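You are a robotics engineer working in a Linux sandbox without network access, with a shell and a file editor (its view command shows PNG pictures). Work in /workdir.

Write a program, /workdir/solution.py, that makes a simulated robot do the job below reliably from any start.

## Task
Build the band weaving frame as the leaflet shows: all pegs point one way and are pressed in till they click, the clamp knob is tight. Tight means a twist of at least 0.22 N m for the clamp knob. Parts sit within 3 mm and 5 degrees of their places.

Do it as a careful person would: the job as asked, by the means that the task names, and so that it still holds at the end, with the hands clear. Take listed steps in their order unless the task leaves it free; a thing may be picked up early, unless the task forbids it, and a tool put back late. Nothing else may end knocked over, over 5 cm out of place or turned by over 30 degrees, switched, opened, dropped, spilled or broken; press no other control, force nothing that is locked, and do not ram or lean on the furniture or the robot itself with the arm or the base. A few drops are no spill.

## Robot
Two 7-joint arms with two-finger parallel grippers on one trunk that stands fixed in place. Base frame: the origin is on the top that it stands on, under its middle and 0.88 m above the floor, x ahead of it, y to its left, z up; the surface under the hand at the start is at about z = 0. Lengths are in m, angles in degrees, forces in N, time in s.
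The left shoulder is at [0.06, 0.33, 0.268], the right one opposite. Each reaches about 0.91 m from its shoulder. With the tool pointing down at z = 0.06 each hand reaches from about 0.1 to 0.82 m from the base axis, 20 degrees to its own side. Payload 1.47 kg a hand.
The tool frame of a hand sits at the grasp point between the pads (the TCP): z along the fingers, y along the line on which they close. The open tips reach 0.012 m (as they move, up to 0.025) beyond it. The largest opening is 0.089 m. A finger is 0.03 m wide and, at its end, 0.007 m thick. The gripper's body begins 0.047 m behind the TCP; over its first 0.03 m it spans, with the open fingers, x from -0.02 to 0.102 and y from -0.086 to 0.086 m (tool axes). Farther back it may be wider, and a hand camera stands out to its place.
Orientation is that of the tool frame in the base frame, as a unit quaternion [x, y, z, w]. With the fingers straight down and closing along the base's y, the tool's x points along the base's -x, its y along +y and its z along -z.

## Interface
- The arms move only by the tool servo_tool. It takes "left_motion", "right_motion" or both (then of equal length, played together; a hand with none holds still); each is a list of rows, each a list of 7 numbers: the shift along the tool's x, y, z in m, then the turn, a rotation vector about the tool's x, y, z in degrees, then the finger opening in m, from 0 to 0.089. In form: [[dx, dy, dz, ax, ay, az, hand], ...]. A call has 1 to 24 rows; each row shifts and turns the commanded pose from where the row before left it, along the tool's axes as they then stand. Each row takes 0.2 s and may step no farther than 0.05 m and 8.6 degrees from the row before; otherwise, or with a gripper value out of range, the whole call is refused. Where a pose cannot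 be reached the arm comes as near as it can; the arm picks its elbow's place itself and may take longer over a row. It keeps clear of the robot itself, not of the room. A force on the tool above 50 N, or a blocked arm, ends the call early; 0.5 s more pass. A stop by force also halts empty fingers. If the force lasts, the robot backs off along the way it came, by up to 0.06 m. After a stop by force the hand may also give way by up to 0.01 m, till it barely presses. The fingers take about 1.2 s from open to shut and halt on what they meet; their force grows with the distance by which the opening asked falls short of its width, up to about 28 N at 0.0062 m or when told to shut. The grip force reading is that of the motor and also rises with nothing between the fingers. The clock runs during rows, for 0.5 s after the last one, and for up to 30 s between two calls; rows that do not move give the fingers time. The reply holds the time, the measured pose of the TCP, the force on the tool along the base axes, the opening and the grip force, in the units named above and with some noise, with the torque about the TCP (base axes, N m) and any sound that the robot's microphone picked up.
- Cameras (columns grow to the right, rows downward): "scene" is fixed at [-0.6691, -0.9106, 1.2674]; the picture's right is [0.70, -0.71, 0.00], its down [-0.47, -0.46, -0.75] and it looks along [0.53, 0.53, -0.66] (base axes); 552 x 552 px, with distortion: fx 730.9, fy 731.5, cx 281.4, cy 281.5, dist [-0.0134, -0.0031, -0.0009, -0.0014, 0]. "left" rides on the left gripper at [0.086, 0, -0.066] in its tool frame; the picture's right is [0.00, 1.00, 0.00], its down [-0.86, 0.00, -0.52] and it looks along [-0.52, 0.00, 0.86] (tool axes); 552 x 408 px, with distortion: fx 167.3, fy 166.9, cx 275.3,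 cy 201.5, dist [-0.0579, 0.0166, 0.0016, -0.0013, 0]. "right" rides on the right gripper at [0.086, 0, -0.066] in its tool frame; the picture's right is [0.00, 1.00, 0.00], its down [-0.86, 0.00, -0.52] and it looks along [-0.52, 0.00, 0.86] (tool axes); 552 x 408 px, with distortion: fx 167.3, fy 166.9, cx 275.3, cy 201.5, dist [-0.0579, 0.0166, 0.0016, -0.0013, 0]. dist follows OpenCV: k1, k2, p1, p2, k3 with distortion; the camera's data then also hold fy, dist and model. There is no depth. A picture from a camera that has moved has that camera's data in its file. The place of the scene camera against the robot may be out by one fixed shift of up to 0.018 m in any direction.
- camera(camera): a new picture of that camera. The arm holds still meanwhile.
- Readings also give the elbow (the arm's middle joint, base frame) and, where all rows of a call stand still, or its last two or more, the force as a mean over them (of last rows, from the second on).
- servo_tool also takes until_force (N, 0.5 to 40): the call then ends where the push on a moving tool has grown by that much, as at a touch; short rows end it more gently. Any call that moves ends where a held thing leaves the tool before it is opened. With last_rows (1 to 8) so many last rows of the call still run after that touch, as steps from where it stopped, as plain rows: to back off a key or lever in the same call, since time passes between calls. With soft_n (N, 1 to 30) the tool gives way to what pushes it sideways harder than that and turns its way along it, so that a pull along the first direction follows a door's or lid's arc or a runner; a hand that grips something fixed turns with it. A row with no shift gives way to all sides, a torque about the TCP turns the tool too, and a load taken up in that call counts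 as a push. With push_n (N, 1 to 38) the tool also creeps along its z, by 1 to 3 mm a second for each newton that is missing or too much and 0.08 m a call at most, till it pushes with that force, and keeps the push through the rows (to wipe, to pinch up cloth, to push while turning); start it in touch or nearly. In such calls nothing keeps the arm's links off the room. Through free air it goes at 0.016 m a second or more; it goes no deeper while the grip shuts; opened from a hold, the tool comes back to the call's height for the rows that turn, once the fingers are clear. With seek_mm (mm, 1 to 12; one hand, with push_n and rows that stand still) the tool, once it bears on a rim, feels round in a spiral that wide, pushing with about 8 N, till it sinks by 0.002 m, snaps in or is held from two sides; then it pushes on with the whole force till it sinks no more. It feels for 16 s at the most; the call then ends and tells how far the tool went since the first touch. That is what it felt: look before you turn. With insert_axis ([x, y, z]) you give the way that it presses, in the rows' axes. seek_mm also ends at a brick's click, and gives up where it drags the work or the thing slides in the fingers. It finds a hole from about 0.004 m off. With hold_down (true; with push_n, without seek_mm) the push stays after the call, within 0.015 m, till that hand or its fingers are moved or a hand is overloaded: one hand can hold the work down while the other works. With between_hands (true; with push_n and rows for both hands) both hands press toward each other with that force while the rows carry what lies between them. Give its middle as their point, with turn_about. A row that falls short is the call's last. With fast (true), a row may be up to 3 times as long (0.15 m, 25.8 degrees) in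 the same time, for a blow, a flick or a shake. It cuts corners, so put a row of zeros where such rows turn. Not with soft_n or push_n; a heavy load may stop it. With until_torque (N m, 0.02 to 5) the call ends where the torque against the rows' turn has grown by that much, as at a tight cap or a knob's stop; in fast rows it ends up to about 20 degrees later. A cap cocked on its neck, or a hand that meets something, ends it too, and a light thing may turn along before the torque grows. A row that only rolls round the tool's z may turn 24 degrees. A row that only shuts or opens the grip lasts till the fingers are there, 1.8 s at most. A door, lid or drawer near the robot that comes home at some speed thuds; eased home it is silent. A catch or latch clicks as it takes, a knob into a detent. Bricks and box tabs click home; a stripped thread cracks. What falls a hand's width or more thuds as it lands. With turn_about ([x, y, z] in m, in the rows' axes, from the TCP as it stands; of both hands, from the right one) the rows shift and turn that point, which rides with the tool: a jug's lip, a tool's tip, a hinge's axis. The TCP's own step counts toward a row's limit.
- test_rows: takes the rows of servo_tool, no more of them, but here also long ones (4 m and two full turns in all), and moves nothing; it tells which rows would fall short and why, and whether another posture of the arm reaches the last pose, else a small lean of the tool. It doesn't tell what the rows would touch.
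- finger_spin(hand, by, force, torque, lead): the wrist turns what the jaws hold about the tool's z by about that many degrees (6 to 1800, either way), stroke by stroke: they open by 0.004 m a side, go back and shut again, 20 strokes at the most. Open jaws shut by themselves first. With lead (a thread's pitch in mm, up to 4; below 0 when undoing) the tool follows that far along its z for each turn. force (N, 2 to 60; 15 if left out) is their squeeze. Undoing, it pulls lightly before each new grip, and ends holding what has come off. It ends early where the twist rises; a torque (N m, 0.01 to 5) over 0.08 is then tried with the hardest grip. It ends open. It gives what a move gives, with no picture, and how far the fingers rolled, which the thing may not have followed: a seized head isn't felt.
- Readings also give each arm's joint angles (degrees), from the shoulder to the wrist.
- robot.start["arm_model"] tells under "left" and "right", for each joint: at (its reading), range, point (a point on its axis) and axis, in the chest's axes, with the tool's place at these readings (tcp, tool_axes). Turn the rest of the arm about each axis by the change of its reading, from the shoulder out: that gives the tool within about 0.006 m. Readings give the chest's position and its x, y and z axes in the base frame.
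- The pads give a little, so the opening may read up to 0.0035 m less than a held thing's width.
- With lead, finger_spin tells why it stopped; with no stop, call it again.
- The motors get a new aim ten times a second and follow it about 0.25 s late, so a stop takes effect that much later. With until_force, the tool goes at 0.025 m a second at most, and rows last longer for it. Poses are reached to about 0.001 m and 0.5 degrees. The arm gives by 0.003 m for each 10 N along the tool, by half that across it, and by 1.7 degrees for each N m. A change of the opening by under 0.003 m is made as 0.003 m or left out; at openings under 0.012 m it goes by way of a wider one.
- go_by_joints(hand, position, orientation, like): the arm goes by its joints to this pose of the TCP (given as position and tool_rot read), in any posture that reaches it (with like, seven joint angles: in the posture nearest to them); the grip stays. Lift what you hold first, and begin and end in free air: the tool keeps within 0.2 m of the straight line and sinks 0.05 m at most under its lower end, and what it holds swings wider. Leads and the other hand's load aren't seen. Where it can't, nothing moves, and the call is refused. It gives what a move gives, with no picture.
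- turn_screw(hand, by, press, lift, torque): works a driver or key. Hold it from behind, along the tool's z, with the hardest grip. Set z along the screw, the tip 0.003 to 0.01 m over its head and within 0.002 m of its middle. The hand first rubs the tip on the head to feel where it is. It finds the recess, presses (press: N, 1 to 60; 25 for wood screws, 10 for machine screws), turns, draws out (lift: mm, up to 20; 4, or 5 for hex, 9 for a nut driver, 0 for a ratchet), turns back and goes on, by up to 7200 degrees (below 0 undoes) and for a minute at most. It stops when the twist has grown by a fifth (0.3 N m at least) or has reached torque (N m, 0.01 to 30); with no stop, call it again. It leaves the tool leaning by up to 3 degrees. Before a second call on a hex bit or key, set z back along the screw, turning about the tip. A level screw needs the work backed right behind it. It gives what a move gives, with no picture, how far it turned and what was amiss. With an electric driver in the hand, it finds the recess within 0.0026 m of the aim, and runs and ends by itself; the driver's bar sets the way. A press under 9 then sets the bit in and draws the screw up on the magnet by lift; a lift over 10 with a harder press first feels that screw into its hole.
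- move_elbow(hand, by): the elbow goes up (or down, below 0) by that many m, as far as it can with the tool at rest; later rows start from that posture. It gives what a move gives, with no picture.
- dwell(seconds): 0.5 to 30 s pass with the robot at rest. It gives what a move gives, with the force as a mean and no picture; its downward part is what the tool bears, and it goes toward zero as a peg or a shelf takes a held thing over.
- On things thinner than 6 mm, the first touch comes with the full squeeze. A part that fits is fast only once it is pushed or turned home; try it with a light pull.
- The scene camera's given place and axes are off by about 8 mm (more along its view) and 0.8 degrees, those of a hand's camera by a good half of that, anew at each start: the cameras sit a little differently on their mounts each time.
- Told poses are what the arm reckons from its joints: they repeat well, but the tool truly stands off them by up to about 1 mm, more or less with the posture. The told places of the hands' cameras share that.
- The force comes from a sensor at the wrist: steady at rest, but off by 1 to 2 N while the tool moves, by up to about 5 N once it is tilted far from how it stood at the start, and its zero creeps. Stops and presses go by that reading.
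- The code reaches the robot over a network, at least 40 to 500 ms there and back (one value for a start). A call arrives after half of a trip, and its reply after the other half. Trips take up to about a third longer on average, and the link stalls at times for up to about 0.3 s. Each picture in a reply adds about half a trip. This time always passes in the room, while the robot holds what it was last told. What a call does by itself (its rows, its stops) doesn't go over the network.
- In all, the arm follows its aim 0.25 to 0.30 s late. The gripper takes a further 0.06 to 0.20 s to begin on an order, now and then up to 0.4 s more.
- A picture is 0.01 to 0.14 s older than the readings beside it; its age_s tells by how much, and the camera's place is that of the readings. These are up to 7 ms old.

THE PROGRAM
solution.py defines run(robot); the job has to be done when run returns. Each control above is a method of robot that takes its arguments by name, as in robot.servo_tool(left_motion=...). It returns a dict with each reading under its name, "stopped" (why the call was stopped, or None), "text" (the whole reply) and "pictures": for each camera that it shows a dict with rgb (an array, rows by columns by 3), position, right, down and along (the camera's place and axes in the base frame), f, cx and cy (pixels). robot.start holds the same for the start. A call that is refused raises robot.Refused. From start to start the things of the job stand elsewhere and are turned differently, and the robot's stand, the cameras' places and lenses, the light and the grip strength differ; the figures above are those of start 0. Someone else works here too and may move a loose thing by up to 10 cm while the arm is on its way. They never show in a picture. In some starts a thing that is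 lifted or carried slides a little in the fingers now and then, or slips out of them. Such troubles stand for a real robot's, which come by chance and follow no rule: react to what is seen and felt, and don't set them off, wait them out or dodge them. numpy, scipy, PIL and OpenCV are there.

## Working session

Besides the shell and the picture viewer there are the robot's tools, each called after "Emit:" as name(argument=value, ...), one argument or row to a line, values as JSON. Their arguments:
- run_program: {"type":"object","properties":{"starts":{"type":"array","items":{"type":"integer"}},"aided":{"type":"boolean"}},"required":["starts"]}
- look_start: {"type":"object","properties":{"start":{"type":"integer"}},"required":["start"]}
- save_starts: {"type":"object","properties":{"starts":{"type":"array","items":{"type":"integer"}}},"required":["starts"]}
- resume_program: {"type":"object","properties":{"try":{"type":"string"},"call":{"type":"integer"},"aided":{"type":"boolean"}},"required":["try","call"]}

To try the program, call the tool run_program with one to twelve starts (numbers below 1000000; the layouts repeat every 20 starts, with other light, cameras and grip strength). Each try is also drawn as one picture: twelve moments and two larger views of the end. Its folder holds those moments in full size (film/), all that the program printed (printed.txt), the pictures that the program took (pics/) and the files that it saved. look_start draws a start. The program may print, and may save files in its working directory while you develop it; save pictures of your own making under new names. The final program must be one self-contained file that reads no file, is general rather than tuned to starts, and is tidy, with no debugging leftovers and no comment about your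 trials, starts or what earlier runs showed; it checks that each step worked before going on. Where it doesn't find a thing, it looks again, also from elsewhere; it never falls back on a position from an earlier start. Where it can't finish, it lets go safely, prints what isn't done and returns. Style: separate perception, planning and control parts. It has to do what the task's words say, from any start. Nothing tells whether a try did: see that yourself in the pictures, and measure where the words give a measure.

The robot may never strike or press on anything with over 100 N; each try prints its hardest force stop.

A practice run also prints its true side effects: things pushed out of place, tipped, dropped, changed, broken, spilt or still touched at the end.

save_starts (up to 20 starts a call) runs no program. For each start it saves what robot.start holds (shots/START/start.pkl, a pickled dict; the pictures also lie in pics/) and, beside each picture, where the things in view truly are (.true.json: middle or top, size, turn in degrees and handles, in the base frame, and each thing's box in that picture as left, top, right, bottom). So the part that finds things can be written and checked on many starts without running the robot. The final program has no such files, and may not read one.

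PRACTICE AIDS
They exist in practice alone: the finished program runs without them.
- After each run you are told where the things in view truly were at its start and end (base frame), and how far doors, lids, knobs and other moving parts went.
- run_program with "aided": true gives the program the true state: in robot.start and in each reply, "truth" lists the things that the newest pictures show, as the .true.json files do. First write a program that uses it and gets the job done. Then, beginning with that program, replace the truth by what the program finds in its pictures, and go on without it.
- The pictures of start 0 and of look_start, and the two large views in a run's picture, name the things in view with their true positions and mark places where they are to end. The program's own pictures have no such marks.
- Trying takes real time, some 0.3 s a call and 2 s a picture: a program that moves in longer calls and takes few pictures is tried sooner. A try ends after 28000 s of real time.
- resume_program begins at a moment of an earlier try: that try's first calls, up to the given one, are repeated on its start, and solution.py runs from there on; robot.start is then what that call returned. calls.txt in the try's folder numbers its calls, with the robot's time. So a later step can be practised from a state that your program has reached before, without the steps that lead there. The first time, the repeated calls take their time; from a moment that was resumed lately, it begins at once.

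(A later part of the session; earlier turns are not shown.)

```bash
cd /workdir && wc -l src/*.py && cat src/00_head.py src/10_geometry.py src/20_parts.py
```

```text
    23 src/00_head.py
   115 src/10_geometry.py
   226 src/20_parts.py
   166 src/30_body.py
   457 src/40_perception.py
   336 src/50_planning.py
   322 src/55_handling.py
   186 src/60_control.py
   197 src/65_scout.py
   285 src/68_fitter.py
   115 src/70_job.py
  2428 total
"""Builds the band weaving frame in the leaflet's order.

Sections: geometry, the parts, the robot's body, perception, planning, control, the job.
Poses are 4 x 4 matrices in the robot's base frame, lengths in m, angles in degrees.
"""
from contextlib import contextmanager, suppress
from dataclasses import dataclass, field, replace
from functools import partial
from itertools import islice, product

import cv2
import numpy as np
from scipy import ndimage
from scipy.sparse.csgraph import dijkstra
from scipy.spatial.transform import Rotation


class Trouble(Exception):
    """A step did not work out; the text says what was seen or felt."""


class NoWay(Trouble):
    """An arm finds no way to a posture, and stands in free air."""


# ======================================================================================
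# Geometry
# ======================================================================================

UP = np.array([0.0, 0.0, 1.0])


def shift(*offset):
    pose = np.eye(4)
    pose[:3, 3] = np.ravel(offset)
    return pose


def spin(rotation_vector):
    """The pose that turns by a rotation vector given in radians."""
    pose = np.eye(4)
    pose[:3, :3] = cv2.Rodrigues(np.array(rotation_vector, float))[0]
    return pose


def turn(axis, degrees):
    return spin(np.radians(degrees) * np.eye(3)['xyz'.index(axis)])


def flat(x, y, z, yaw):
    return shift(x, y, z) @ turn('z', yaw)


def aim(heading, lean=0.0):
    """A hand that points down, its camera toward heading, its wrist leaning that way."""
    return turn('z', heading) @ turn('y', lean) @ turn('x', 180)


def inverse(pose):
    back = np.eye(4)
    back[:3, :3] = pose[:3, :3].T
    back[:3, 3] = -pose[:3, :3].T @ pose[:3, 3]
    return back


def apply(pose, points):
    return np.asarray(points, float) @ pose[:3, :3].T + pose[:3, 3]


def place_of(pose):
    return pose[:3, 3].copy()


def placed(pose, point):
    """The same orientation at another place."""
    return shift(point - pose[:3, 3]) @ pose


def heading_of(vector):
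    return float(np.degrees(np.arctan2(vector[1], vector[0])))


def yaw_of(pose):
    return heading_of(pose[:3, 0])


def wrap(degrees):
    return (degrees + 180.0) % 360.0 - 180.0


def unit(vectors):
    return vectors / (np.linalg.norm(vectors, axis=-1, keepdims=True) + 1e-12)


def turn_between(a, b):
    """The rotation vector in radians, along a's axes, that takes pose a to pose b."""
    return Rotation.from_matrix(a[:3, :3].T @ b[:3, :3]).as_rotvec()


def angle_between(a, b):
    return float(np.degrees(np.linalg.norm(turn_between(a, b))))


def gap_between(a, b):
    return float(np.linalg.norm(a[:3, 3] - b[:3, 3]))


def blend(a, b, share):
    return placed(a @ spin(turn_between(a, b) * share), a[:3, 3] + (b[:3, 3] - a[:3, 3]) * share)


def grid(*axes):
    return np.array(list(product(*axes)), float)


def spaced(low, high, step):
    return np.linspace(low, high, max(2, int(np.ceil((high - low) / step)) + 1))


def box_distance(points, low, high):
    """Signed distance of points from an upright box."""
    out = np.maximum(low - points, points - high)
    return np.linalg.norm(np.maximum(out, 0), axis=-1) + np.minimum(out.max(-1), 0)


def box_passage(points, rays, low, high):
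    """Where each ray enters and leaves an upright box, in lengths of the ray."""
    rays = np.where(abs(rays) < 1e-9, 1e-9, rays)
    a, b = (low - points) / rays, (high - points) / rays
    return np.minimum(a, b).max(-1), np.maximum(a, b).min(-1)


def ball_passage(points, rays, radius):
    """The same for a ball about the origin; a ray that misses enters and leaves at once."""
    square = (rays * rays).sum(-1) + 1e-15
    nearest = -(points * rays).sum(-1) / square
    half = np.sqrt(np.maximum(nearest ** 2 - ((points * points).sum(-1) - radius ** 2) / square, 0))
    return nearest - half, nearest + half


# ======================================================================================
# The parts. Each has its axes as in the built frame: x along the rail from the stud to
# the tall post, y from the pegs' heads to the posts, z up.
# ======================================================================================

RAIL_Y, RAIL_TOP, PLATE_TOP = 0.042, 0.0615, 0.0215
STUD_X, STUD_TOP = -0.125, 0.106
MORTISE_X = {'short post': -0.02, 'tall post': 0.115}
MORTISE_DEPTH = 0.032
POST_LENGTH = {'short post': 0.18, 'tall post': 0.215}
HOLES = {'short post': (0.058, 0.108, 0.158), 'tall post': (0.055, 0.101, 0.147, 0.193)}
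POST_FACE = 0.01
PEG_END, TENON = 0.047, 0.014
BLOCK_HEIGHT, WASHER_HEIGHT, KNOB_HEIGHT = 0.024, 0.003, 0.02
THREAD, PITCH = 0.0065, 0.0011
TRAY_TOP = 0.008
CRADLES = [(-0.116 + 0.046 * k, y, 0.0245) for y, count in ((0.06, 4), (-0.06, 3))
           for k in range(count)]
CHEEKS = (-0.03, 0.02)
BLOCK_REST, WASHER_STAND, KNOB_REST = (0.0944, 0.0755, 0.026), (0.0345, -0.0695, 0.017), (0.1045, -0.0695, TRAY_TOP)
SQUARE = ((-1, -1), (1, -1), (1, 1), (-1, 1))


def line(a, b, step=0.008):
    """Points along a straight edge, each with the edge's direction."""
    a, b = np.array(a, float), np.array(b, float)
    count = int(np.clip(np.linalg.norm(b - a) / step, 3, 16))
    share = (np.arange(count)[:, None] + 1) / (count + 1)
    return np.hstack([a + share * (b - a), np.tile(unit(b - a), (count, 1))])


def outline(corners):
    return np.vstack([line(a, b) for a, b in zip(corners, corners[1:] + corners[:1])])


def ring(centre, axis, radius, count=12):
    first = unit(np.cross(axis, (0.3, 0.5, 0.8)))
    second = np.cross(axis, first)
    angle = np.arange(count)[:, None] * 2 * np.pi / count
    return np.hstack([centre + radius * (np.cos(angle) * first + np.sin(angle) * second),
                      np.cos(angle) * second - np.sin(angle) * first])


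def prism(profile, half_length):
    """The edges of a (y, z) profile drawn out along x."""
    ends = [outline([(x, y, z) for y, z in profile]) for x in (-half_length, half_length)]
    return np.vstack(ends + [line((-half_length, y, z), (half_length, y, z)) for y, z in profile])


def slab(half_length, y0, y1, z0, z1):
    return prism([(y0, z0), (y1, z0), (y1, z1), (y0, z1)], half_length)


class Shape:
    """A part's solid boxes (low, high) and rods (start, end, radius), and how it looks.

    The skin lists colours, each with points inside the part that show it; the rests are
    the turns in which the part can lie.
    """

    def __init__(self, name, skin, boxes=(), rods=(), edges=(), holes=(), rests=(np.eye(4),)):
        self.name, self.skin, self.rests = name, skin, rests
        self.boxes = [np.array(box, float) for box in boxes]
        self.rods = [(np.array(a, float), np.array(b, float), radius) for a, b, radius in rods]
        rims = [ring(np.array(centre), axis, radius, 10) for centre, axis, radius in holes]
        rims += [ring(end, unit(b - a), radius) for a, b, radius in self.rods for end in (a, b)]
        self.edges = np.vstack([*edges, *rims])
        self.solids = list(self.boxes)
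        for a, b, radius in self.rods:
            girth = radius * (1 - abs(unit(b - a)))
            self.solids.append(np.array([np.minimum(a, b) - girth, np.maximum(a, b) + girth]))
        self.low, self.high = np.min(self.solids, (0, 1)), np.max(self.solids, (0, 1))
        self.middle, self.size = (self.low + self.high) / 2, np.linalg.norm(self.high - self.low)
        self.large = self.size > 0.25
        self.inner = np.vstack([points for _, points in skin])
        self.corners = np.vstack([grid(*solid.T) for solid in self.solids])
        balls = []
        for low, high in self.solids:
            radius = float(np.clip(min(high - low) / 2, 0.003, 0.011))
            centres = grid(*(spaced(lo + radius, hi - radius, 0.02) if hi - lo > 2.1 * radius
                             else [(lo + hi) / 2] for lo, hi in zip(low, high)))
            balls.append(np.c_[centres, np.full(len(centres), radius)])
        self.balls = np.vstack(balls)

    def lying(self, rest, x, y, yaw, floor=0.0):
        """The pose in that rest with the middle over (x, y) and the lowest point on the floor."""
        pose = flat(x, y, 0, yaw) @ rest @ shift(-self.middle)
        return shift(0, 0, floor - apply(pose, self.corners)[:, 2].min()) @ pose

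    def distance(self, points):
        return np.min([box_distance(points, *solid) for solid in self.solids], 0)

    def edges_from(self, eye):
        """The sharp edges, and the rods' sides as they show to an eye."""
        sides = []
        for a, b, radius in self.rods:
            axis = unit(b - a)
            toward = eye - a - axis * ((eye - a) @ axis)
            near = radius / max(np.linalg.norm(toward), 1e-9)
            if near < 0.9 and np.linalg.norm(b - a) > 0.005:
                for side in (-1, 1):
                    out = near * unit(toward) + side * np.sqrt(1 - near ** 2) * np.cross(axis, unit(toward))
                    sides.append(line(a + radius * out, b + radius * out))
        return np.vstack([self.edges, *sides])

    def hides(self, points, eye, margin):
        """Which points the part, grown by the margin, hides from an eye."""
        rays = eye - points
        hidden = np.zeros(len(points), bool)
        for index, (low, high) in enumerate(self.solids):
            enter, leave = box_passage(points, rays, low - margin, high + margin)
            if index >= len(self.boxes):
                a, b, radius = self.rods[index - len(self.boxes)]
                across = 1 - abs(unit(b - a))
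                first, last = ball_passage((points - a) * across, rays * across, radius + margin)
                enter, leave = np.maximum(enter, first), np.minimum(leave, last)
            hidden |= np.maximum(enter, 0) < np.minimum(leave, 1)
        return hidden


def post_shape(name):
    length = POST_LENGTH[name]
    return Shape(name, [('pale wood', grid((-.012, .012), [0], spaced(.006, length - .006, .02)))],
                 boxes=[((-.018, -POST_FACE, 0), (.018, POST_FACE, length))],
                 edges=[slab(.018, -POST_FACE, POST_FACE, 0, length)],
                 holes=[((0, -POST_FACE, z), (0, 1, 0), .0062) for z in HOLES[name]],
                 rests=[turn('x', -90) @ turn('z', roll) for roll in (0, 90, 180, 270)])


def peg_shape(name, colour):
    shoulder = (0, PEG_END - TENON, 0)
    return Shape(name, [(colour, grid((-.003, .003), spaced(-.043, .043, .013), [0]))],
                 rods=[((0, -PEG_END, 0), shoulder, .008), (shoulder, (0, PEG_END, 0), .006)])


BASE = Shape(
    'base',
    [('red wood', np.vstack([grid(spaced(-.15, .15, .05), (-.055, -.02), [.012]),
                             grid((-.15, -.09, -.06, .02, .07, .15), (.032, .052), [.052])]))],
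    boxes=[((-.16, -.065, 0), (.16, .065, PLATE_TOP)), ((-.16, .023, 0), (.16, .061, RAIL_TOP))],
    rods=[((STUD_X, RAIL_Y, RAIL_TOP), (STUD_X, RAIL_Y, STUD_TOP), .004)],
    edges=[prism([(-.065, 0), (.065, 0), (.065, PLATE_TOP), (.061, PLATE_TOP), (.061, RAIL_TOP),
                  (.023, RAIL_TOP), (.023, PLATE_TOP), (-.065, PLATE_TOP)], .16)]
    + [outline([(x + dx * .0184, RAIL_Y + dy * .0103, RAIL_TOP) for dx, dy in SQUARE])
       for x in MORTISE_X.values()])
POSTS = {name: post_shape(name) for name in POST_LENGTH}
PEGS = WARP_PEG, DARK_PEG = peg_shape('warp peg', 'pale wood'), peg_shape('dark peg', 'dark wood')
BLOCK = Shape(
    'tension block',
    [('dark wood', grid((-.012, 0, .012), (-.02, -.01, .01, .02), [.012])),
     ('pale wood', grid((-.003, .003), spaced(-.085, -.04, .015), [.012]))],
    boxes=[((-.018, -.0265, 0), (.018, .0265, BLOCK_HEIGHT)),
           ((-.018, -.0265, -.014), (.018, -.02, 0)), ((-.018, .02, -.014), (.018, .0265, 0))],
    rods=[((0, -.0895, .012), (0, -.0265, .012), .008)],
    edges=[prism([(-.0265, -.014), (-.02, -.014), (-.02, 0), (.02, 0), (.02, -.014), (.0265, -.014),
                  (.0265, BLOCK_HEIGHT), (-.0265, BLOCK_HEIGHT)], .018)],
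    holes=[((0, 0, z), UP, .0045) for z in (0, BLOCK_HEIGHT)],
    rests=[turn('y', roll) for roll in (0, 90, 180, 270)])
WASHER = Shape('washer', [('brass', ring(UP * .002, UP, .0085)[:, :3])],
               rods=[((0, 0, 0), (0, 0, WASHER_HEIGHT), .0128)], holes=[((0, 0, WASHER_HEIGHT), UP, .0045)])
KNOB = Shape('clamp knob', [('black', ring(UP * .014, UP, .0115)[:, :3])],
             rods=[((0, 0, .007), (0, 0, KNOB_HEIGHT), .0165), ((0, 0, 0), (0, 0, .007), .01)],
             holes=[((0, 0, z), UP, .004) for z in (0, KNOB_HEIGHT)],
             rests=[np.eye(4), turn('x', 180)])
TRAY = Shape(
    'tray',
    [('grey', np.vstack([grid(spaced(-.1, .13, .046), (-.103, 0), [.006]),
                         grid((-.134, -.093, -.047, .055, .132), (-.08, -.04, .04, .1), [.006])])),
     ('pale wood', np.array([(x, y + dy, .018) for x, y, _ in CRADLES for dy in CHEEKS]))],
    boxes=[((-.139, -.11, 0), (.139, .11, TRAY_TOP)),
           (np.add(BLOCK_REST, (-.022, -.012, -.018)), np.add(BLOCK_REST, (.022, .012, 0))),
           (np.add(WASHER_STAND, (-.007, -.007, -.009)), np.add(WASHER_STAND, (.007, .007, 0)))]
    + [((x - .013, y + dy - .003, TRAY_TOP), (x + .013, y + dy + .003, .023))
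       for x, y, _ in CRADLES for dy in CHEEKS],
    edges=[outline([(x * .139, y * .11, TRAY_TOP) for x, y in SQUARE])])

# The leaflet's card leans back; its z runs up the card.
LEAFLET = Shape('leaflet', [('paper', np.vstack([grid(spaced(-.2, .2, .04), [0], [.007]),
                                                  grid((-.205, .205), [0], spaced(.02, .17, .03))]))],
                boxes=[((-.21, 0, 0), (.21, .001, .306))], rests=[turn('x', -30)],
                edges=[outline([(-.21, 0, 0), (.21, 0, 0), (.21, 0, .306), (-.21, 0, .306)])])

# Where each part belongs, from the base or, for a peg, from its post.
POST_SEAT = {name: shift(x, RAIL_Y, RAIL_TOP - MORTISE_DEPTH) for name, x in MORTISE_X.items()}
BLOCK_SEAT = shift(STUD_X, RAIL_Y, RAIL_TOP)
WASHER_SEAT = BLOCK_SEAT @ shift(0, 0, BLOCK_HEIGHT)
KNOB_SEAT = WASHER_SEAT @ shift(0, 0, WASHER_HEIGHT)


def peg_seat(height):
    return shift(0, TENON - POST_FACE - PEG_END, height)


@dataclass(eq=False)
class Thing:
    """A thing in the room; one that rides on a carrier has its pose from that."""
    shape: Shape
    offset: np.ndarray
    carrier: object = None

    @property
    def pose(self):
        return self.offset if self.carrier is None else self.carrier.pose @ self.offset

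    def put(self, pose, carrier=None):
        self.carrier = carrier
        self.offset = pose if carrier is None else inverse(carrier.pose) @ pose

    @contextmanager
    def supposed_at(self, pose):
        was = self.offset, self.carrier
        self.put(pose)
        try:
            yield
        finally:
            self.offset, self.carrier = was

    @property
    def middle(self):
        return apply(self.pose, self.shape.middle)

    def rides_on(self, other):
        """Whether it is the other, or moves with it."""
        return self is other or isinstance(self.carrier, Thing) and self.carrier.rides_on(other)
```

```bash
cd /workdir && cat src/30_body.py
```

```text
# ======================================================================================
# The robot's body: kinematics, and balls (x, y, z, radius) that enclose it
# ======================================================================================

HANDS = ('left', 'right')
WIDEST = 0.089

# A hand camera's place on its tool, and a line of sight that passes well clear of the fingers.
CAMERA_PLACE, CAMERA_SIGHT = np.array([0.086, 0, -0.066]), unit(np.array([-0.2, 0, 1.0]))

FOLDED = (0, 0, 0, 180, 0, 0, 0)
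JOINT_MARGIN = np.array([8, 6, 8, 4, 6, 6, 6], float)

# Link number, then the ball about the right shoulder in the folded posture.
LINK_BALLS = np.array([
    (0, 0, 0, -.255, .064), (0, 0, 0, -.21, .052), (0, 0, 0, -.17, .052), (0, 0, 0, -.13, .052),
    (1, 0, 0, -.07, .055), (1, 0, 0, 0, .06), (1, 0, .04, 0, .056),
    (2, 0, .08, 0, .054), (2, 0, .075, .05, .052), (2, 0, .075, .1, .048), (2, 0, .02, .11, .054),
    (2, 0, 0, .16, .052),
    (3, 0, 0, .21, .05), (3, .025, 0, .255, .05), (3, .052, 0, .293, .054),
    (4, .052, -.06, .293, .052), (4, .1, -.06, .26, .05), (4, .12, -.025, .215, .05),
    (4, .13, 0, .15, .048),
    (5, .13, 0, .1, .046), (5, .13, -.03, .05, .044), (5, .13, -.055, 0, .042),
    (5, .13, -.06, -.055, .044),
    (6, .13, 0, -.05, .048), (6, .168, 0, -.05, .045), (6, .206, 0, -.04, .044),
    (6, .206, 0, -.075, .042), (6, .206, 0, -.105, .041),
    (7, .206, 0, -.135, .041)])

# The stand between the arms.
STAND_BALLS = np.array(
    [(0, 0, .02, .062), (0.01, 0, .07, .05), (.05, 0, .09, .035)]
    + [(-.17 * s, 0, .11 + .61 * s, .04) for s in np.linspace(0, 1, 15)]
    + [(-.15, y, z, .12) for y in (-.05, .05) for z in (.78, .9)])

HOUSING_BALLS = np.vstack([
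    np.c_[grid((-.015, 0, .015), spaced(-.04, .04, .016), (-.058, -.076)), np.full(36, .013)],
    np.c_[grid((-.015, .015), (-.03, 0, .03), (-.1, -.125)), np.full(12, .023)],
    [(-.044, y, z, .016) for y in (-.007, .007) for z in (-.09, -.108)],
    [(x, y, z, .012) for x, z in ((.097, -.074), (.102, -.084), (.082, -.084), (.086, -.092))
     for y in (-.006, .006)],
    [(.068, 0, -.101, .009), (.052, 0, -.112, .009), (0, .047, -.165, .012),
     (0, -.047, -.165, .012)]])


def finger_reach(width):
    """How far the finger tips lie beyond the TCP at this opening."""
    return 0.055 * np.sqrt(1 - (width / 0.11 - 0.164) ** 2) - 0.030


def finger_balls(width):
    tip, pad = finger_reach(width), width / 2
    elbow = np.array([0.048 + 0.36 * width, -0.039 - 3.4 * width ** 2])
    root = np.array([pad + 0.018, tip - 0.05])
    one = [(x, pad + .0035, tip - z, .0037) for x in (-.011, -.004, .004, .011)
           for z in (.0037, .011)]
    one += [(x, pad + .0065, tip - z, .007) for x in (-.008, .008) for z in (.02, .03, .04)]
    one += [(x, *root, .011) for x in (-.006, .006)]
    one += [(0, *(root + (elbow - root) * share), .009) for share in (0.5, 1.0)]
    one += [(0, (elbow[0] + .045) / 2, (elbow[1] - .085) / 2, .01)]
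    return np.vstack([one, np.array(one) * (1, -1, 1, 1)])


def gripper_boxes(width):
    """Boxes in the tool's frame that cover the gripper as its camera sees it."""
    tip, pad = finger_reach(width), width / 2
    one = np.array([((-.016, pad - .0005, tip - .025), (.016, pad + .011, tip + .001)),
                    ((-.016, pad - .0005, tip - .062), (.016, pad + .02, tip - .025)),
                    ((-.017, pad + .003, -.08), (.017, .06 + .36 * width, tip - .04))])
    return [((-.03, -.058, -.15), (.031, .058, -.046)), *one, *np.sort(one * (1, -1, 1), 1)]


class Chain:
    """One arm's kinematics, from the model that the robot tells; joints in degrees."""

    def __init__(self, start, hand):
        model = start['arm_model'][hand]
        chest = np.array(start['chest axes']).T
        self.hand = hand
        self.low, self.high = np.array(model['range'], float).T
        self.zero = np.array(model['at'], float)
        self.points = np.array(model['point']) @ chest.T + start['chest position']
        self.axes = unit(np.array(model['axis']) @ chest.T)
        self.tool = shift(chest @ model['tcp'] + start['chest position'])
        self.tool[:3, :3] = Rotation.from_matrix(chest @ np.array(model['tool_axes']).T).as_matrix()
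        self.shoulder = self.points[0]
        self.sense = np.sign(self.axes[0, 2])
        self.links = LINK_BALLS[:, 0].astype(int)
        at_zero = np.linalg.inv(self.frames(FOLDED)[0])[self.links]
        centres = LINK_BALLS[:, 1:4] * (1, self.sense, 1) + self.shoulder
        self.centres = np.einsum('nij,nj->ni', at_zero[:, :3, :3], centres) + at_zero[:, :3, 3]
        self.radii = LINK_BALLS[:, 4]

    def frames(self, joints):
        """How each link (0 is the foot) has moved from the told posture."""
        angles = np.radians(np.atleast_2d(joints) - self.zero)[..., None, None]
        cross = np.cross(np.eye(3), self.axes[:, None])
        steps = np.tile(np.eye(4), angles.shape[:2] + (1, 1))
        steps[..., :3, :3] += np.sin(angles) * cross + (1 - np.cos(angles)) * (cross @ cross)
        steps[..., :3, 3] = self.points - np.einsum('njab,jb->nja', steps[..., :3, :3], self.points)
        frames = [np.broadcast_to(np.eye(4), steps[:, 0].shape)]
        for joint in range(7):
            frames.append(frames[-1] @ steps[:, joint])
        return np.stack(frames, 1)

    def pose(self, joints):
        return self.frames(joints)[0, 7] @ self.tool

    def body(self, joints):
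        """The middles of the link balls and the tool's pose, for each posture."""
        frames = self.frames(joints)
        own = frames[:, self.links]
        centres = np.einsum('nkij,kj->nki', own[..., :3, :3], self.centres) + own[..., :3, 3]
        return centres, frames[:, 7] @ self.tool

    def jacobian(self, frames):
        """How the tool shifts and turns with each joint; a radian of its turn counts as 0.3 m."""
        axes = np.einsum('njab,jb->nja', frames[:, :7, :3, :3], self.axes)
        points = np.einsum('njab,jb->nja', frames[:, :7, :3, :3], self.points) + frames[:, :7, :3, 3]
        return np.concatenate([np.cross(axes, (frames[:, 7] @ self.tool)[:, None, :3, 3] - points), 0.3 * axes], 2)

    def agility(self, joints):
        """Near zero in postures from which the tool can hardly move some way."""
        return np.linalg.svd(self.jacobian(self.frames(joints)), compute_uv=False)[:, -1]

    def solve(self, poses, joints, settle=True):
        """Joints for each pose from its seed, and whether they reach it.

        With settle, the elbow also drifts up over the line from the shoulder to the wrist.
        """
        joints = np.array(joints, float)
        low, high = self.low + JOINT_MARGIN, self.high - JOINT_MARGIN
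        error = np.ones(len(joints))
        busy = np.arange(len(joints))
        for step in range(45):
            q, goal = joints[busy], poses[busy]
            frames = self.frames(q)
            tool = frames[:, 7] @ self.tool
            twist = Rotation.from_matrix(goal[:, :3, :3] @ tool[:, :3, :3].transpose(0, 2, 1)).as_rotvec()
            miss = np.hstack([goal[:, :3, 3] - tool[:, :3, 3], 0.3 * twist])
            error[busy] = abs(miss).max(1)
            jacobian, drift = self.jacobian(frames), np.zeros_like(q)
            if settle and step < 20:
                drift[:, 2] = -0.3 * np.radians(q[:, 2])
            for _ in range(2):
                rest = miss - np.einsum('nja,nj->na', jacobian, drift)
                normal = jacobian.transpose(0, 2, 1) @ jacobian + 3e-4 * np.eye(6)
                move = drift + (jacobian @ np.linalg.solve(normal, rest[..., None]))[..., 0]
                free = ~(((q <= low) & (move < 0)) | ((q >= high) & (move > 0)))
                jacobian, drift = jacobian * free[..., None], drift * free
            move /= np.maximum(1, abs(move).max(1, keepdims=True) / 0.4)
            joints[busy] = np.clip(q + np.degrees(move), low, high)
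            if not settle or step >= 20:
                busy = busy[error[busy] > 1e-4]
            if not len(busy):
                break
        return joints, error < 5e-4

    def seeds(self, pose):
        """Postures to start from: the elbow up, the wrist bent either way."""
        wrist = apply(pose, (0, 0, -0.247)) - self.shoulder
        first = self.sense * heading_of(wrist)
        return [(first, -10, 0, 125, fifth, sixth, last)
                for fifth, sixth in ((0, 65), (70, 70), (-70, 70), (150, -50), (-150, -50))
                for last in (-110, 0, 110)]
```

```bash
cd /workdir && cat src/40_perception.py
```

```text
# ======================================================================================
# Perception: parts are proposed by their colours and placed by their edges
# ======================================================================================

# Redness, blueness and lightness against the table's colour, in logs: mean and spread.
COLOURS = {
    'table': ((.02, 0, -.05), (.085, .035, .4)),
    'red wood': ((.81, -.27, -.5), (.08, .08, .38)),
    'pale wood': ((.54, -.26, 0), (.05, .055, .3)),
    'dark wood': ((.58, -.1, -.8), (.07, .055, .28)),
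    'brass': ((.58, -.48, -.4), (.09, .13, .35)),
    'black': ((.39, .04, -1.1), (.045, .04, .28)),
    'grey': ((.35, .03, -.25), (.045, .035, .17)),
    'paper': ((.41, -.01, .15), (.04, .04, .2))}
EDGE_STEP = 0.07
SURE = 0.68
TALLEST = 0.29

# How far a thing may be from where it is thought to be: m along and degrees about x, y, z.
ON_ITS_FLOOR = (.01, .01, .0005, .1, .1, 8)
ANYHOW = (.01, .01, .008, 8, 8, 8)
IN_THE_FINGERS = (.004, .001, .004, .6, 5, .6)
IN_ITS_MORTISE = (.0003, .0003, .001, 0.7, 0.7, 0.4)
ON_ITS_SEAT = (.003, .003, .003, 2, 2, 2)
BETWEEN_THE_ARMS = (.0012, .0012, .0012, .2, .2, .2)
MOUNT_PLAY = (.005, .005, .005, .6, .6, .6)


@dataclass(eq=False)
class Mount:
    """How a camera truly sits, against its told place."""
    offset: np.ndarray


class View:
    """A hand camera's picture, and how far it sees before the robot is in the way."""

    def __init__(self, picture, mount, limb, limbs):
        self.mount = mount
        self.told = shift(picture['position'])
        self.told[:3, :3] = Rotation.from_matrix(
            np.array([picture['right'], picture['down'], picture['along']]).T).as_matrix()
        self.focal = np.array([picture['f'], picture['fy']])
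        self.centre = np.array([picture['cx'], picture['cy']])
        self.distortion = np.array(picture['dist'], float)
        rgb = np.asarray(picture['rgb'], np.float32)
        self.size = np.array(rgb.shape[1::-1])
        self.light = np.log(rgb + 25)
        pixels = np.moveaxis(np.indices(rgb[::2, ::2, 0].shape)[::-1], 0, -1) * 2.0
        plane = cv2.undistortPoints(((pixels - self.centre) / self.focal).reshape(-1, 1, 2), np.eye(3), self.distortion)
        self.rays = unit(np.dstack([plane.reshape(pixels.shape), np.ones(pixels.shape[:2])])).astype(np.float32)
        self.depth = self.robot_depth(limb, limbs)
        self.colours = self.classify(rgb)

    @property
    def pose(self):
        return self.told @ self.mount.offset

    @property
    def eye(self):
        return place_of(self.pose)

    def robot_depth(self, limb, limbs):
        rays, depth = self.rays, np.full(self.rays.shape[:2], 9.0)
        in_tool = inverse(limb.pose) @ self.pose
        for low, high in gripper_boxes(limb.width):
            enter, leave = box_passage(in_tool[:3, 3], rays @ in_tool[:3, :3].T, np.array(low), np.array(high))
            depth = np.where((0 < enter) & (enter < leave), np.minimum(depth, enter), depth)
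        balls = np.vstack([STAND_BALLS] + [other.balls()[:len(LINK_BALLS) if other is limb else None]
                                           for other in limbs.values()])
        for centre, radius in zip(apply(inverse(self.pose), balls[:, :3]), balls[:, 3]):
            along = rays @ centre
            hit = (along > radius) & (centre @ centre - along ** 2 < radius ** 2)
            depth[hit] = np.minimum(depth[hit], along[hit] - radius / 2)
        depth = cv2.erode(depth, np.ones((2, 2)))
        return cv2.resize(depth, tuple(self.size), interpolation=cv2.INTER_NEAREST).astype(np.float32)

    def classify(self, rgb):
        """For each colour, how surely each pixel shows it."""
        red, green, blue = np.log(cv2.GaussianBlur(rgb, (0, 0), 0.7) + 12).transpose(2, 0, 1)
        traits = np.stack([red - green, blue - green, (red + green + blue) / 3], -1)
        table = (traits[..., 0] < -0.2) & (abs(traits[..., 1] + 0.05) < 0.2) & (self.depth > 1)
        traits -= np.median(traits[table], 0) if table.sum() > 300 else (-0.39, -0.08, 5.0)
        likely = {name: np.exp(-0.5 * (((traits - mean) / spread) ** 2).sum(-1))
                  for name, (mean, spread) in COLOURS.items()}
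        rivals = 0.25 * sum(likely.values()) + 0.005
        return {name: (value / (0.75 * value + rivals)).astype(np.float32) for name, value in likely.items()}

    def project(self, points):
        """Pixels of points in the room; those far outside the picture stay outside it."""
        local = apply(inverse(self.pose), points)
        x, y = (local[..., axis] / np.maximum(local[..., 2], 1e-4) for axis in (0, 1))
        square = np.minimum(x * x + y * y, 6.0)
        k1, k2, p1, p2, k3 = self.distortion
        scale = 1 + square * (k1 + square * (k2 + square * k3))
        bent = np.where(square < 6.0, 1.0, 0.0)
        return np.stack([x * scale + bent * (2 * p1 * x * y + p2 * (square + 2 * x * x)),
                         y * scale + bent * (2 * p2 * x * y + p1 * (square + 2 * y * y))], -1) * self.focal + self.centre

    def read(self, image, pixels):
        """An image's values at pixels, zero outside it."""
        return ndimage.map_coordinates(image, [pixels[..., 1], pixels[..., 0]], order=1)

    def sees(self, points, things=(), own=None):
        """The points' pixels, and which of them neither the robot nor a thing hides."""
        pixels, eye = self.project(points), self.eye
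        seen = self.read(self.depth, pixels) > np.linalg.norm(points - eye, axis=-1)
        for thing in things:
            if seen.any() and passes_near(thing, points[seen], eye):
                back = inverse(thing.pose)
                seen[seen] = ~thing.shape.hides(apply(back, points[seen]), apply(back, eye),
                                                -0.0004 if thing is own else -0.0008)
        return pixels, seen

    def find_edges(self, thing, things, reach):
        """For the thing's edge points that show: the points, the pixels of the steps in colour
        found within reach, the normals there and whether a step was found."""
        edges = thing.shape.edges_from(apply(inverse(thing.pose), self.eye))
        points = apply(thing.pose, edges[:, :3])
        pixels, seen = self.sees(points, things, thing)
        seen &= (np.minimum(pixels, self.size - pixels) > reach + 3).all(1)
        edges, points, pixels = edges[seen], points[seen], pixels[seen]
        along = unit(self.project(apply(thing.pose, edges[:, :3] + 1e-4 * edges[:, 3:])) - pixels)
        normals = along[:, ::-1] * (1, -1)
        steps = np.arange(-reach - 1, reach + 1.01, 0.5)
        scan = pixels[:, None] + steps[:, None] * normals[:, None]
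        profile = np.stack([sum(self.read(self.light[..., channel], scan + side * along[:, None])
                                for side in (-1, 0, 1)) / 3 for channel in range(3)], -1)
        slope = np.linalg.norm(profile[:, 2:] - profile[:, :-2], axis=-1)
        before, here, after = slope[:, :-2], slope[:, 1:-1], slope[:, 2:]
        clear = self.read(self.depth, scan[:, 2:-2]) > np.linalg.norm(points - self.eye, axis=1)[:, None]
        peaks = here * ((here >= before) & (here > after) & (here > EDGE_STEP) & clear)
        best = np.arange(len(pixels)), (np.sqrt(peaks) * np.exp(-0.5 * (steps[2:-2] / reach) ** 2)).argmax(1)
        offset = steps[2:-2][best[1]] + 0.25 * (before - after)[best] / np.minimum(
            (before - 2 * here + after)[best], -1e-9)
        return edges[:, :3], pixels + offset[:, None] * normals, normals, peaks[best] > 0


def passes_near(thing, points, eye):
    enter, leave = ball_passage(points - thing.middle, eye - points, thing.shape.size / 2)
    return (np.maximum(enter, 0) < np.minimum(leave, 1)).any()


def play_of(thing, spread):
    """A thing's freedom in a fit: about its middle, its seat or the hand that holds it."""
    if thing.carrier is None:
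        return thing, shift(thing.middle), spread
    return thing, thing.pose if isinstance(thing.carrier, Thing) else thing.carrier.pose, spread


def fit(views, things, plays, reaches=(6, 4, 3, 2, 1.5)):
    """Moves the plays' things, and camera mounts among them, till their edges meet the pictures'."""
    spread = np.concatenate([np.r_[play[:3], np.radians(play[3:])] for _, _, play in plays])
    moved = np.zeros(len(spread))
    shown = [thing for thing in things if any(thing.rides_on(target) for target, _, _ in plays)]
    for reach in reaches:
        found = [(view, thing, *view.find_edges(thing, things, reach)) for view in views for thing in shown]
        for _ in range(3):
            normal, pull = np.diag(spread ** -2.0), -moved / spread ** 2
            for view, thing, local, pixels, normals, good in found:
                points = apply(thing.pose, local[good])
                nudged = view.project(points + np.vstack([np.zeros(3), 1e-5 * np.eye(3)])[:, None])
                miss, *others = ((nudged - pixels[good]) * normals[good]).sum(-1)
                slope = (np.array(others) - miss).T / 1e-5
                jacobian = np.zeros((len(points), len(spread)))
                for k, (target, frame, _) in enumerate(plays):
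                    if target is view.mount or thing.rides_on(target):
                        sign, frame = (-1, view.pose) if target is view.mount else (1, frame)
                        jacobian[:, 6 * k:6 * k + 6] = sign * np.hstack(
                            [slope @ frame[:3, :3], np.cross(points - frame[:3, 3], slope) @ frame[:3, :3]])
                weighted = jacobian.T / (1 + (miss / (reach / 4)) ** 2) / max(1.0, reach / 3) ** 2
                normal += weighted @ jacobian
                pull -= weighted @ miss
            step = np.linalg.solve(normal, pull)
            moved += step
            for (target, frame, _), part in zip(plays, step.reshape(-1, 6)):
                change = shift(part[:3]) @ spin(part[3:])
                if isinstance(target, Mount):
                    target.offset = target.offset @ change
                else:
                    target.put(frame @ change @ inverse(frame) @ target.pose, target.carrier)


@dataclass
class Evidence:
    """How many of a thing's edge points were looked for and found, how closely they lie in sum,
    and how its colours agree."""
    sought: int
    found: int
    closeness: float
    colour: float

    @property
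    def agreement(self):
        return self.found / max(self.sought, 8) * min(1.0, 0.2 + self.colour)

    @property
    def weight(self):
        return (2 * self.closeness - self.sought) * self.colour


def evidence(thing, views, things):
    misses, colours = [], []
    others = [other for other in things if other is not thing]
    for view in views:
        local, found, normals, good = view.find_edges(thing, others + [thing], 1.5)
        misses.extend(np.where(good, ((view.project(apply(thing.pose, local)) - found) * normals).sum(1), np.inf))
        for colour, points in thing.shape.skin:
            pixels, seen = view.sees(apply(thing.pose, points), others)
            colours.extend(view.read(view.colours[colour], pixels[seen]))
    return Evidence(len(misses), int(np.isfinite(misses).sum()), float(np.exp(-0.4 * np.square(misses)).sum()),
                    float(np.mean(colours)) if colours else 0.0)


def sure_of(shape):
    """The agreement that bears a thing out; other things may well hide some of a large one."""
    return 0.8 * SURE if shape.large else SURE


def best_views(views, thing, count):
    """Those views that show a thing best: whole, near and from above."""
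    inner = apply(thing.pose, thing.shape.inner)
    worth = [view.sees(inner)[1].mean() ** 3 * unit(view.eye - thing.middle)[2] / np.linalg.norm(view.eye - thing.middle)
             for view in views]
    return [views[k] for k in np.argsort(worth)[::-1][:count] if worth[k] > 0]


def floor_under(x, y, things):
    """The height of the tray or the base's plate at a spot, else that of the table."""
    for thing in things:
        if thing.shape in (TRAY, BASE) and thing.shape.distance(apply(inverse(thing.pose), (x, y, 0.004))) < 0:
            return TRAY_TOP if thing.shape is TRAY else PLATE_TOP
    return 0.0


def proposals(shape, views, things, window, count):
    """Poses within a window, clear of the things, at which the shape's colours fit the pictures."""
    cell = float(np.clip(shape.size / 45, 0.002, 0.006))
    border = int(shape.size / 2 / cell) + 8
    xs, ys = (np.arange(low - border * cell, high + border * cell, cell) for low, high in np.reshape(window, (2, 2)))
    plane = np.stack(np.meshgrid(xs, ys, [0.0], indexing='ij'), -1)[:, :, 0]
    layers = {}

    def layer(colour, height):
        level = round(height / (2 * cell))
        if (colour, level) not in layers:
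            points, total, weights = plane + UP * level * 2 * cell, 0, 1e-6
            for view in views:
                pixels, seen = view.sees(points)
                away = view.eye - points
                weight = seen * (away[..., 2] / (away ** 2).sum(-1)) ** 4
                total, weights = total + weight * view.read(view.colours[colour], pixels), weights + weight
            layers[colour, level] = (total / weights).astype(np.float32)
        return layers[colour, level]

    round_part = shape in (WASHER, KNOB)
    floors = (0.0,) if shape.large else (0.0, TRAY_TOP, PLATE_TOP)
    peaks = []
    for rest, floor in product(shape.rests, floors):
        pose = shape.lying(rest, 0, 0, 0, floor)
        half = abs(apply(pose, shape.corners)).max(0) + 2.5 * cell
        halo = outline([(x * half[0], y * half[1], floor + 0.005) for x, y in SQUARE])[::2, :3]
        if shape is LEAFLET:
            halo = apply(pose, (shape.edges[:, :3] - shape.middle) * 1.12 + shape.middle)
        marks = [(colour, apply(pose, points), 1 / len(shape.skin)) for colour, points in shape.skin]
        marks.append((shape.skin[0][0], halo, -0.8))
        for yaw in np.arange(0, 1 if round_part else 360, 6):
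            score = np.zeros((len(xs) - 2 * border, len(ys) - 2 * border), np.float32)
            for colour, points, weight in marks:
                for x, y, z in apply(turn('z', yaw), points):
                    i, j = border + round(x / cell), border + round(y / cell)
                    score += weight / len(points) * layer(colour, z)[i:i + score.shape[0], j:j + score.shape[1]]
            tops = np.argwhere((score == cv2.dilate(score, np.ones((9, 9)))) & (score > 0.25))
            peaks += [(score[i, j], xs[i + border], ys[j + border], yaw, rest, floor) for i, j in tops]
    poses = []
    for _, x, y, yaw, rest, floor in sorted(peaks, key=lambda peak: -peak[0])[:3000]:
        pose = shape.lying(rest, x, y, yaw, floor if len(floors) == 1 else floor_under(x, y, things))
        if all(np.linalg.norm(apply(pose, shape.middle) - apply(other, shape.middle)) > 8 * cell
               or angle_between(pose, other) > 30 for other in poses) and not overlaps(Thing(shape, pose), things):
            poses.append(pose)
            if len(poses) == count:
                break
    return poses


def likely_poses(shape, things):
    """Where the tray keeps a part of that shape, and where the frame takes it."""
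    seats = {TRAY: {BLOCK: [shift(BLOCK_REST)], WASHER: [shift(WASHER_STAND)], KNOB: [shift(KNOB_REST)],
                    **dict.fromkeys(PEGS, [shift(cradle) for cradle in CRADLES])},
             BASE: {BLOCK: [BLOCK_SEAT], WASHER: [WASHER_SEAT], KNOB: [shift(0, 0, THREAD) @ KNOB_SEAT],
                    **{POSTS[name]: [seat] for name, seat in POST_SEAT.items()}},
             **{POSTS[name]: dict.fromkeys(PEGS, [peg_seat(height) for height in HOLES[name]]) for name in POSTS}}
    return [thing.pose @ seat for thing in things for seat in seats.get(thing.shape, {}).get(shape, [])]


def overlaps(thing, others):
    """Whether much of a thing would lie within one of the others."""
    inner = apply(thing.pose, thing.shape.inner)
    return any(np.mean(other.shape.distance(apply(inverse(other.pose), inner)) < 0) > 0.25 for other in others
               if np.linalg.norm(other.middle - thing.middle) < (other.shape.size + thing.shape.size) / 2)


def lookalikes(thing):
    """Things that would show much the same outline: it turned over or end for end, or the other post."""
    shape = thing.shape
    if shape not in (*POSTS.values(), *PEGS):
        return []
    turns = [np.eye(4)] + [turn(axis, 180) for axis in ('z' if shape in PEGS else 'xyz')]
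    return [Thing(other, thing.pose @ shift(shape.middle + UP * along) @ half_turn @ shift(-other.middle))
            for other in ([shape] if shape in PEGS else POSTS.values()) for half_turn in turns
            for along in {other.middle[2] - shape.middle[2], shape.middle[2] - other.middle[2]}]


def identify(thing, views, things):
    """The thing, or a lookalike of it that the pictures bear out better."""
    others = [other for other in things if other is not thing]
    best, most = thing, evidence(thing, views, others).weight + 2
    for rival in lookalikes(thing):
        fit(views, others + [rival], [play_of(rival, ON_ITS_FLOOR)], (3, 1.5))
        weight = evidence(rival, views, others).weight
        if weight > most:
            best, most = rival, weight
    return best


def settle(thing, views, things):
    """Fits a loose thing as it rests, or lying clearly otherwise if the pictures bear that out far better."""
    others = [other for other in things if other is not thing]
    large = thing.shape.large
    fit(views, others + [thing], [play_of(thing, ON_ITS_FLOOR)], (9, 7, 5, 4, 3, 2, 1.5)[0 if large else 2:])
    seen = evidence(thing, views, others)
    if not large and seen.agreement > 0.25:
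        free = Thing(thing.shape, thing.pose)
        fit(views, others + [free], [play_of(free, ANYHOW)])
        freely = evidence(free, views, others)
        otherwise = free.pose[2, :3] @ thing.pose[2, :3] < np.cos(np.radians(4)) or abs(free.middle - thing.middle)[2] > 0.008
        if (otherwise and freely.closeness / max(freely.sought, 1) > seen.closeness / max(seen.sought, 1) + 0.1
                and apply(free.pose, thing.shape.edges[:, :3])[:, 2].min() > -0.004):
            thing.put(free.pose)
            return freely
    return seen


def best_fitting(shape, poses, views, things, view_count=3):
    """Fits the shape from each pose; gives the thing that the pictures bear out best, if any."""
    fitted = []
    for pose in poses:
        thing = Thing(shape, pose)
        near = best_views(views, thing, view_count)
        if near:
            seen = settle(thing, near, things)
            if seen.agreement > 0.8 * sure_of(shape) and not overlaps(thing, things):
                fitted.append((seen.weight, thing, near))
    tried = []
    for _, thing, near in sorted(fitted, key=lambda entry: -entry[0]):
        if not overlaps(thing, tried):
            thing = identify(thing, near, things)
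            if thing.shape is shape and evidence(thing, near, things).agreement > sure_of(shape):
                return thing
            tried.append(thing)
    return None


def search(shape, views, things, window, view_count=3):
    """A thing of that shape within the window (x0, x1, y0, y1), other than the known things."""
    return best_fitting(shape, proposals(shape, views, things, window, 8 if shape.large else 20),
                        views, things, view_count)


class Clutter:
    """How high unknown things reach over the table, from where the pictures show it bare.

    Near the robot, and where the arms stood, nothing is taken to be higher than TALLEST.
    Farther out, what is unseen or tall may go on up to the ceiling.
    """
    CELL = 0.008
    ORIGIN = np.array([-0.1, -0.88, 0.0])
    SIZE = (105, 221, int((TALLEST + 0.115) / CELL))

    def __init__(self, limbs):
        self.points = self.ORIGIN + self.CELL * np.moveaxis(np.indices(self.SIZE), 0, -1)
        x, y = self.points[:, :, 0, 0], self.points[:, :, 0, 1]
        self.near = (x < 0.36) | ((abs(y) < 0.46) & (x < 0.66))
        for limb in limbs.values():
            self.near |= np.hypot(x - limb.pose[0, 3], y - limb.pose[1, 3]) < 0.19
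        self.heights = np.full(self.SIZE[:2], TALLEST)
        self.distance = None

    def carve(self, views, things):
        """Takes the heights anew: no higher than the lines of sight allow and the outlines need."""
        self.heights = np.full(self.SIZE[:2], TALLEST)
        sights = [(view, *self.sight_floors(view, things)) for view in views]
        for view, floors, _ in sights:
            doubtful = self.points[..., 2] < self.heights[..., None]
            points = self.points[doubtful]
            pixels, seen = view.sees(points)
            free = np.zeros(self.SIZE, bool)
            free[doubtful] = seen & (points[:, 2] >= ndimage.map_coordinates(
                floors, pixels.T[::-1] / 2, order=0, cval=np.inf))
            self.heights = np.minimum(self.heights, np.where(free, self.points[..., 2], TALLEST).min(-1))
        self.heights[self.heights <= self.CELL] = 0
        for thing in things:
            self.heights[self.footprint(thing)] = 0
        roof = cv2.dilate(self.heights, np.ones((3, 3)))
        blobs, count = ndimage.label(roof)
        needed = np.zeros(count + 1)
        for view, _, strange in sights:
            rays = view.rays[strange] @ view.pose[:3, :3].T
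            rays, levels = rays[rays[:, 2] < -0.35], self.points[0, 0, :, 2]
            along = view.eye[:2] + (rays[:, :2] / rays[:, 2:])[:, None] * (levels - view.eye[2])[:, None]
            i, j = np.clip(np.round((along - self.ORIGIN[:2]) / self.CELL), 0, np.subtract(self.SIZE[:2], 1)
                           ).astype(int).transpose(2, 0, 1)
            inside = levels < roof[i, j]
            first = inside.argmax(1)
            met = blobs[i, j][np.arange(len(rays)), first] * inside.any(1)
            for blob in np.unique(met):
                needed[blob] = max(needed[blob], np.percentile(levels[first[met == blob]], 97))
        needed[blobs[self.heights == TALLEST]] = TALLEST
        self.heights = np.minimum(self.heights, needed[blobs] + 0.018)
        self.distance = None

    @staticmethod
    def sight_floors(view, things):
        """The height down to which each pixel's line of sight is free, and the pixels that
        show neither the table nor a known thing nor the robot."""
        bare = cv2.morphologyEx((view.colours['table'] > 0.3).astype(np.uint8), cv2.MORPH_CLOSE, np.ones((3, 3)))
        bare = cv2.erode(bare, np.ones((2, 2)))[::2, ::2] > 0
        floors, strange = np.where(bare, 0, np.inf), ~bare & (view.depth[::2, ::2] > 1)
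        for thing in things:
            local = inverse(thing.pose) @ view.pose
            alike = sum(view.colours[colour][::2, ::2] for colour, _ in thing.shape.skin) > 0.5
            for low, high in thing.shape.solids[:3]:
                enter, leave = box_passage(local[:3, 3], view.rays @ local[:3, :3].T, low - 0.003, high + 0.003)
                met = (0 < enter) & (enter < leave)
                strange &= ~met
                height = view.eye[2] + enter * (view.rays @ view.pose[2, :3])
                floors = np.where(met & alike & ~bare, np.where(floors < 1, np.maximum(floors, height), height), floors)
        return floors, strange

    def footprint(self, thing):
        """The cells under and right beside a thing."""
        cells = np.round((apply(thing.pose, thing.shape.corners) - self.ORIGIN) / self.CELL).astype(np.int32)
        cover = np.zeros(self.SIZE[:2], np.uint8)
        cv2.fillConvexPoly(cover, cv2.convexHull(cells[:, [1, 0]].copy()), 1)
        return cv2.dilate(cover, np.ones((3, 3))) > 0

    def gap(self, points):
        """The distance of points from the clutter, below zero inside it."""
        if self.distance is None:
            heights = np.where(~self.near & (self.heights > 0.1), np.inf, self.heights)
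            solid = self.points[..., 2] < heights[..., None]
            self.distance = self.CELL * np.where(solid, 0.5 - ndimage.distance_transform_edt(solid),
                                                 ndimage.distance_transform_edt(~solid) - 0.5)
        cells = np.moveaxis((points - self.ORIGIN) / self.CELL, -1, 0)
        return ndimage.map_coordinates(self.distance, cells, order=1, mode='nearest')
```

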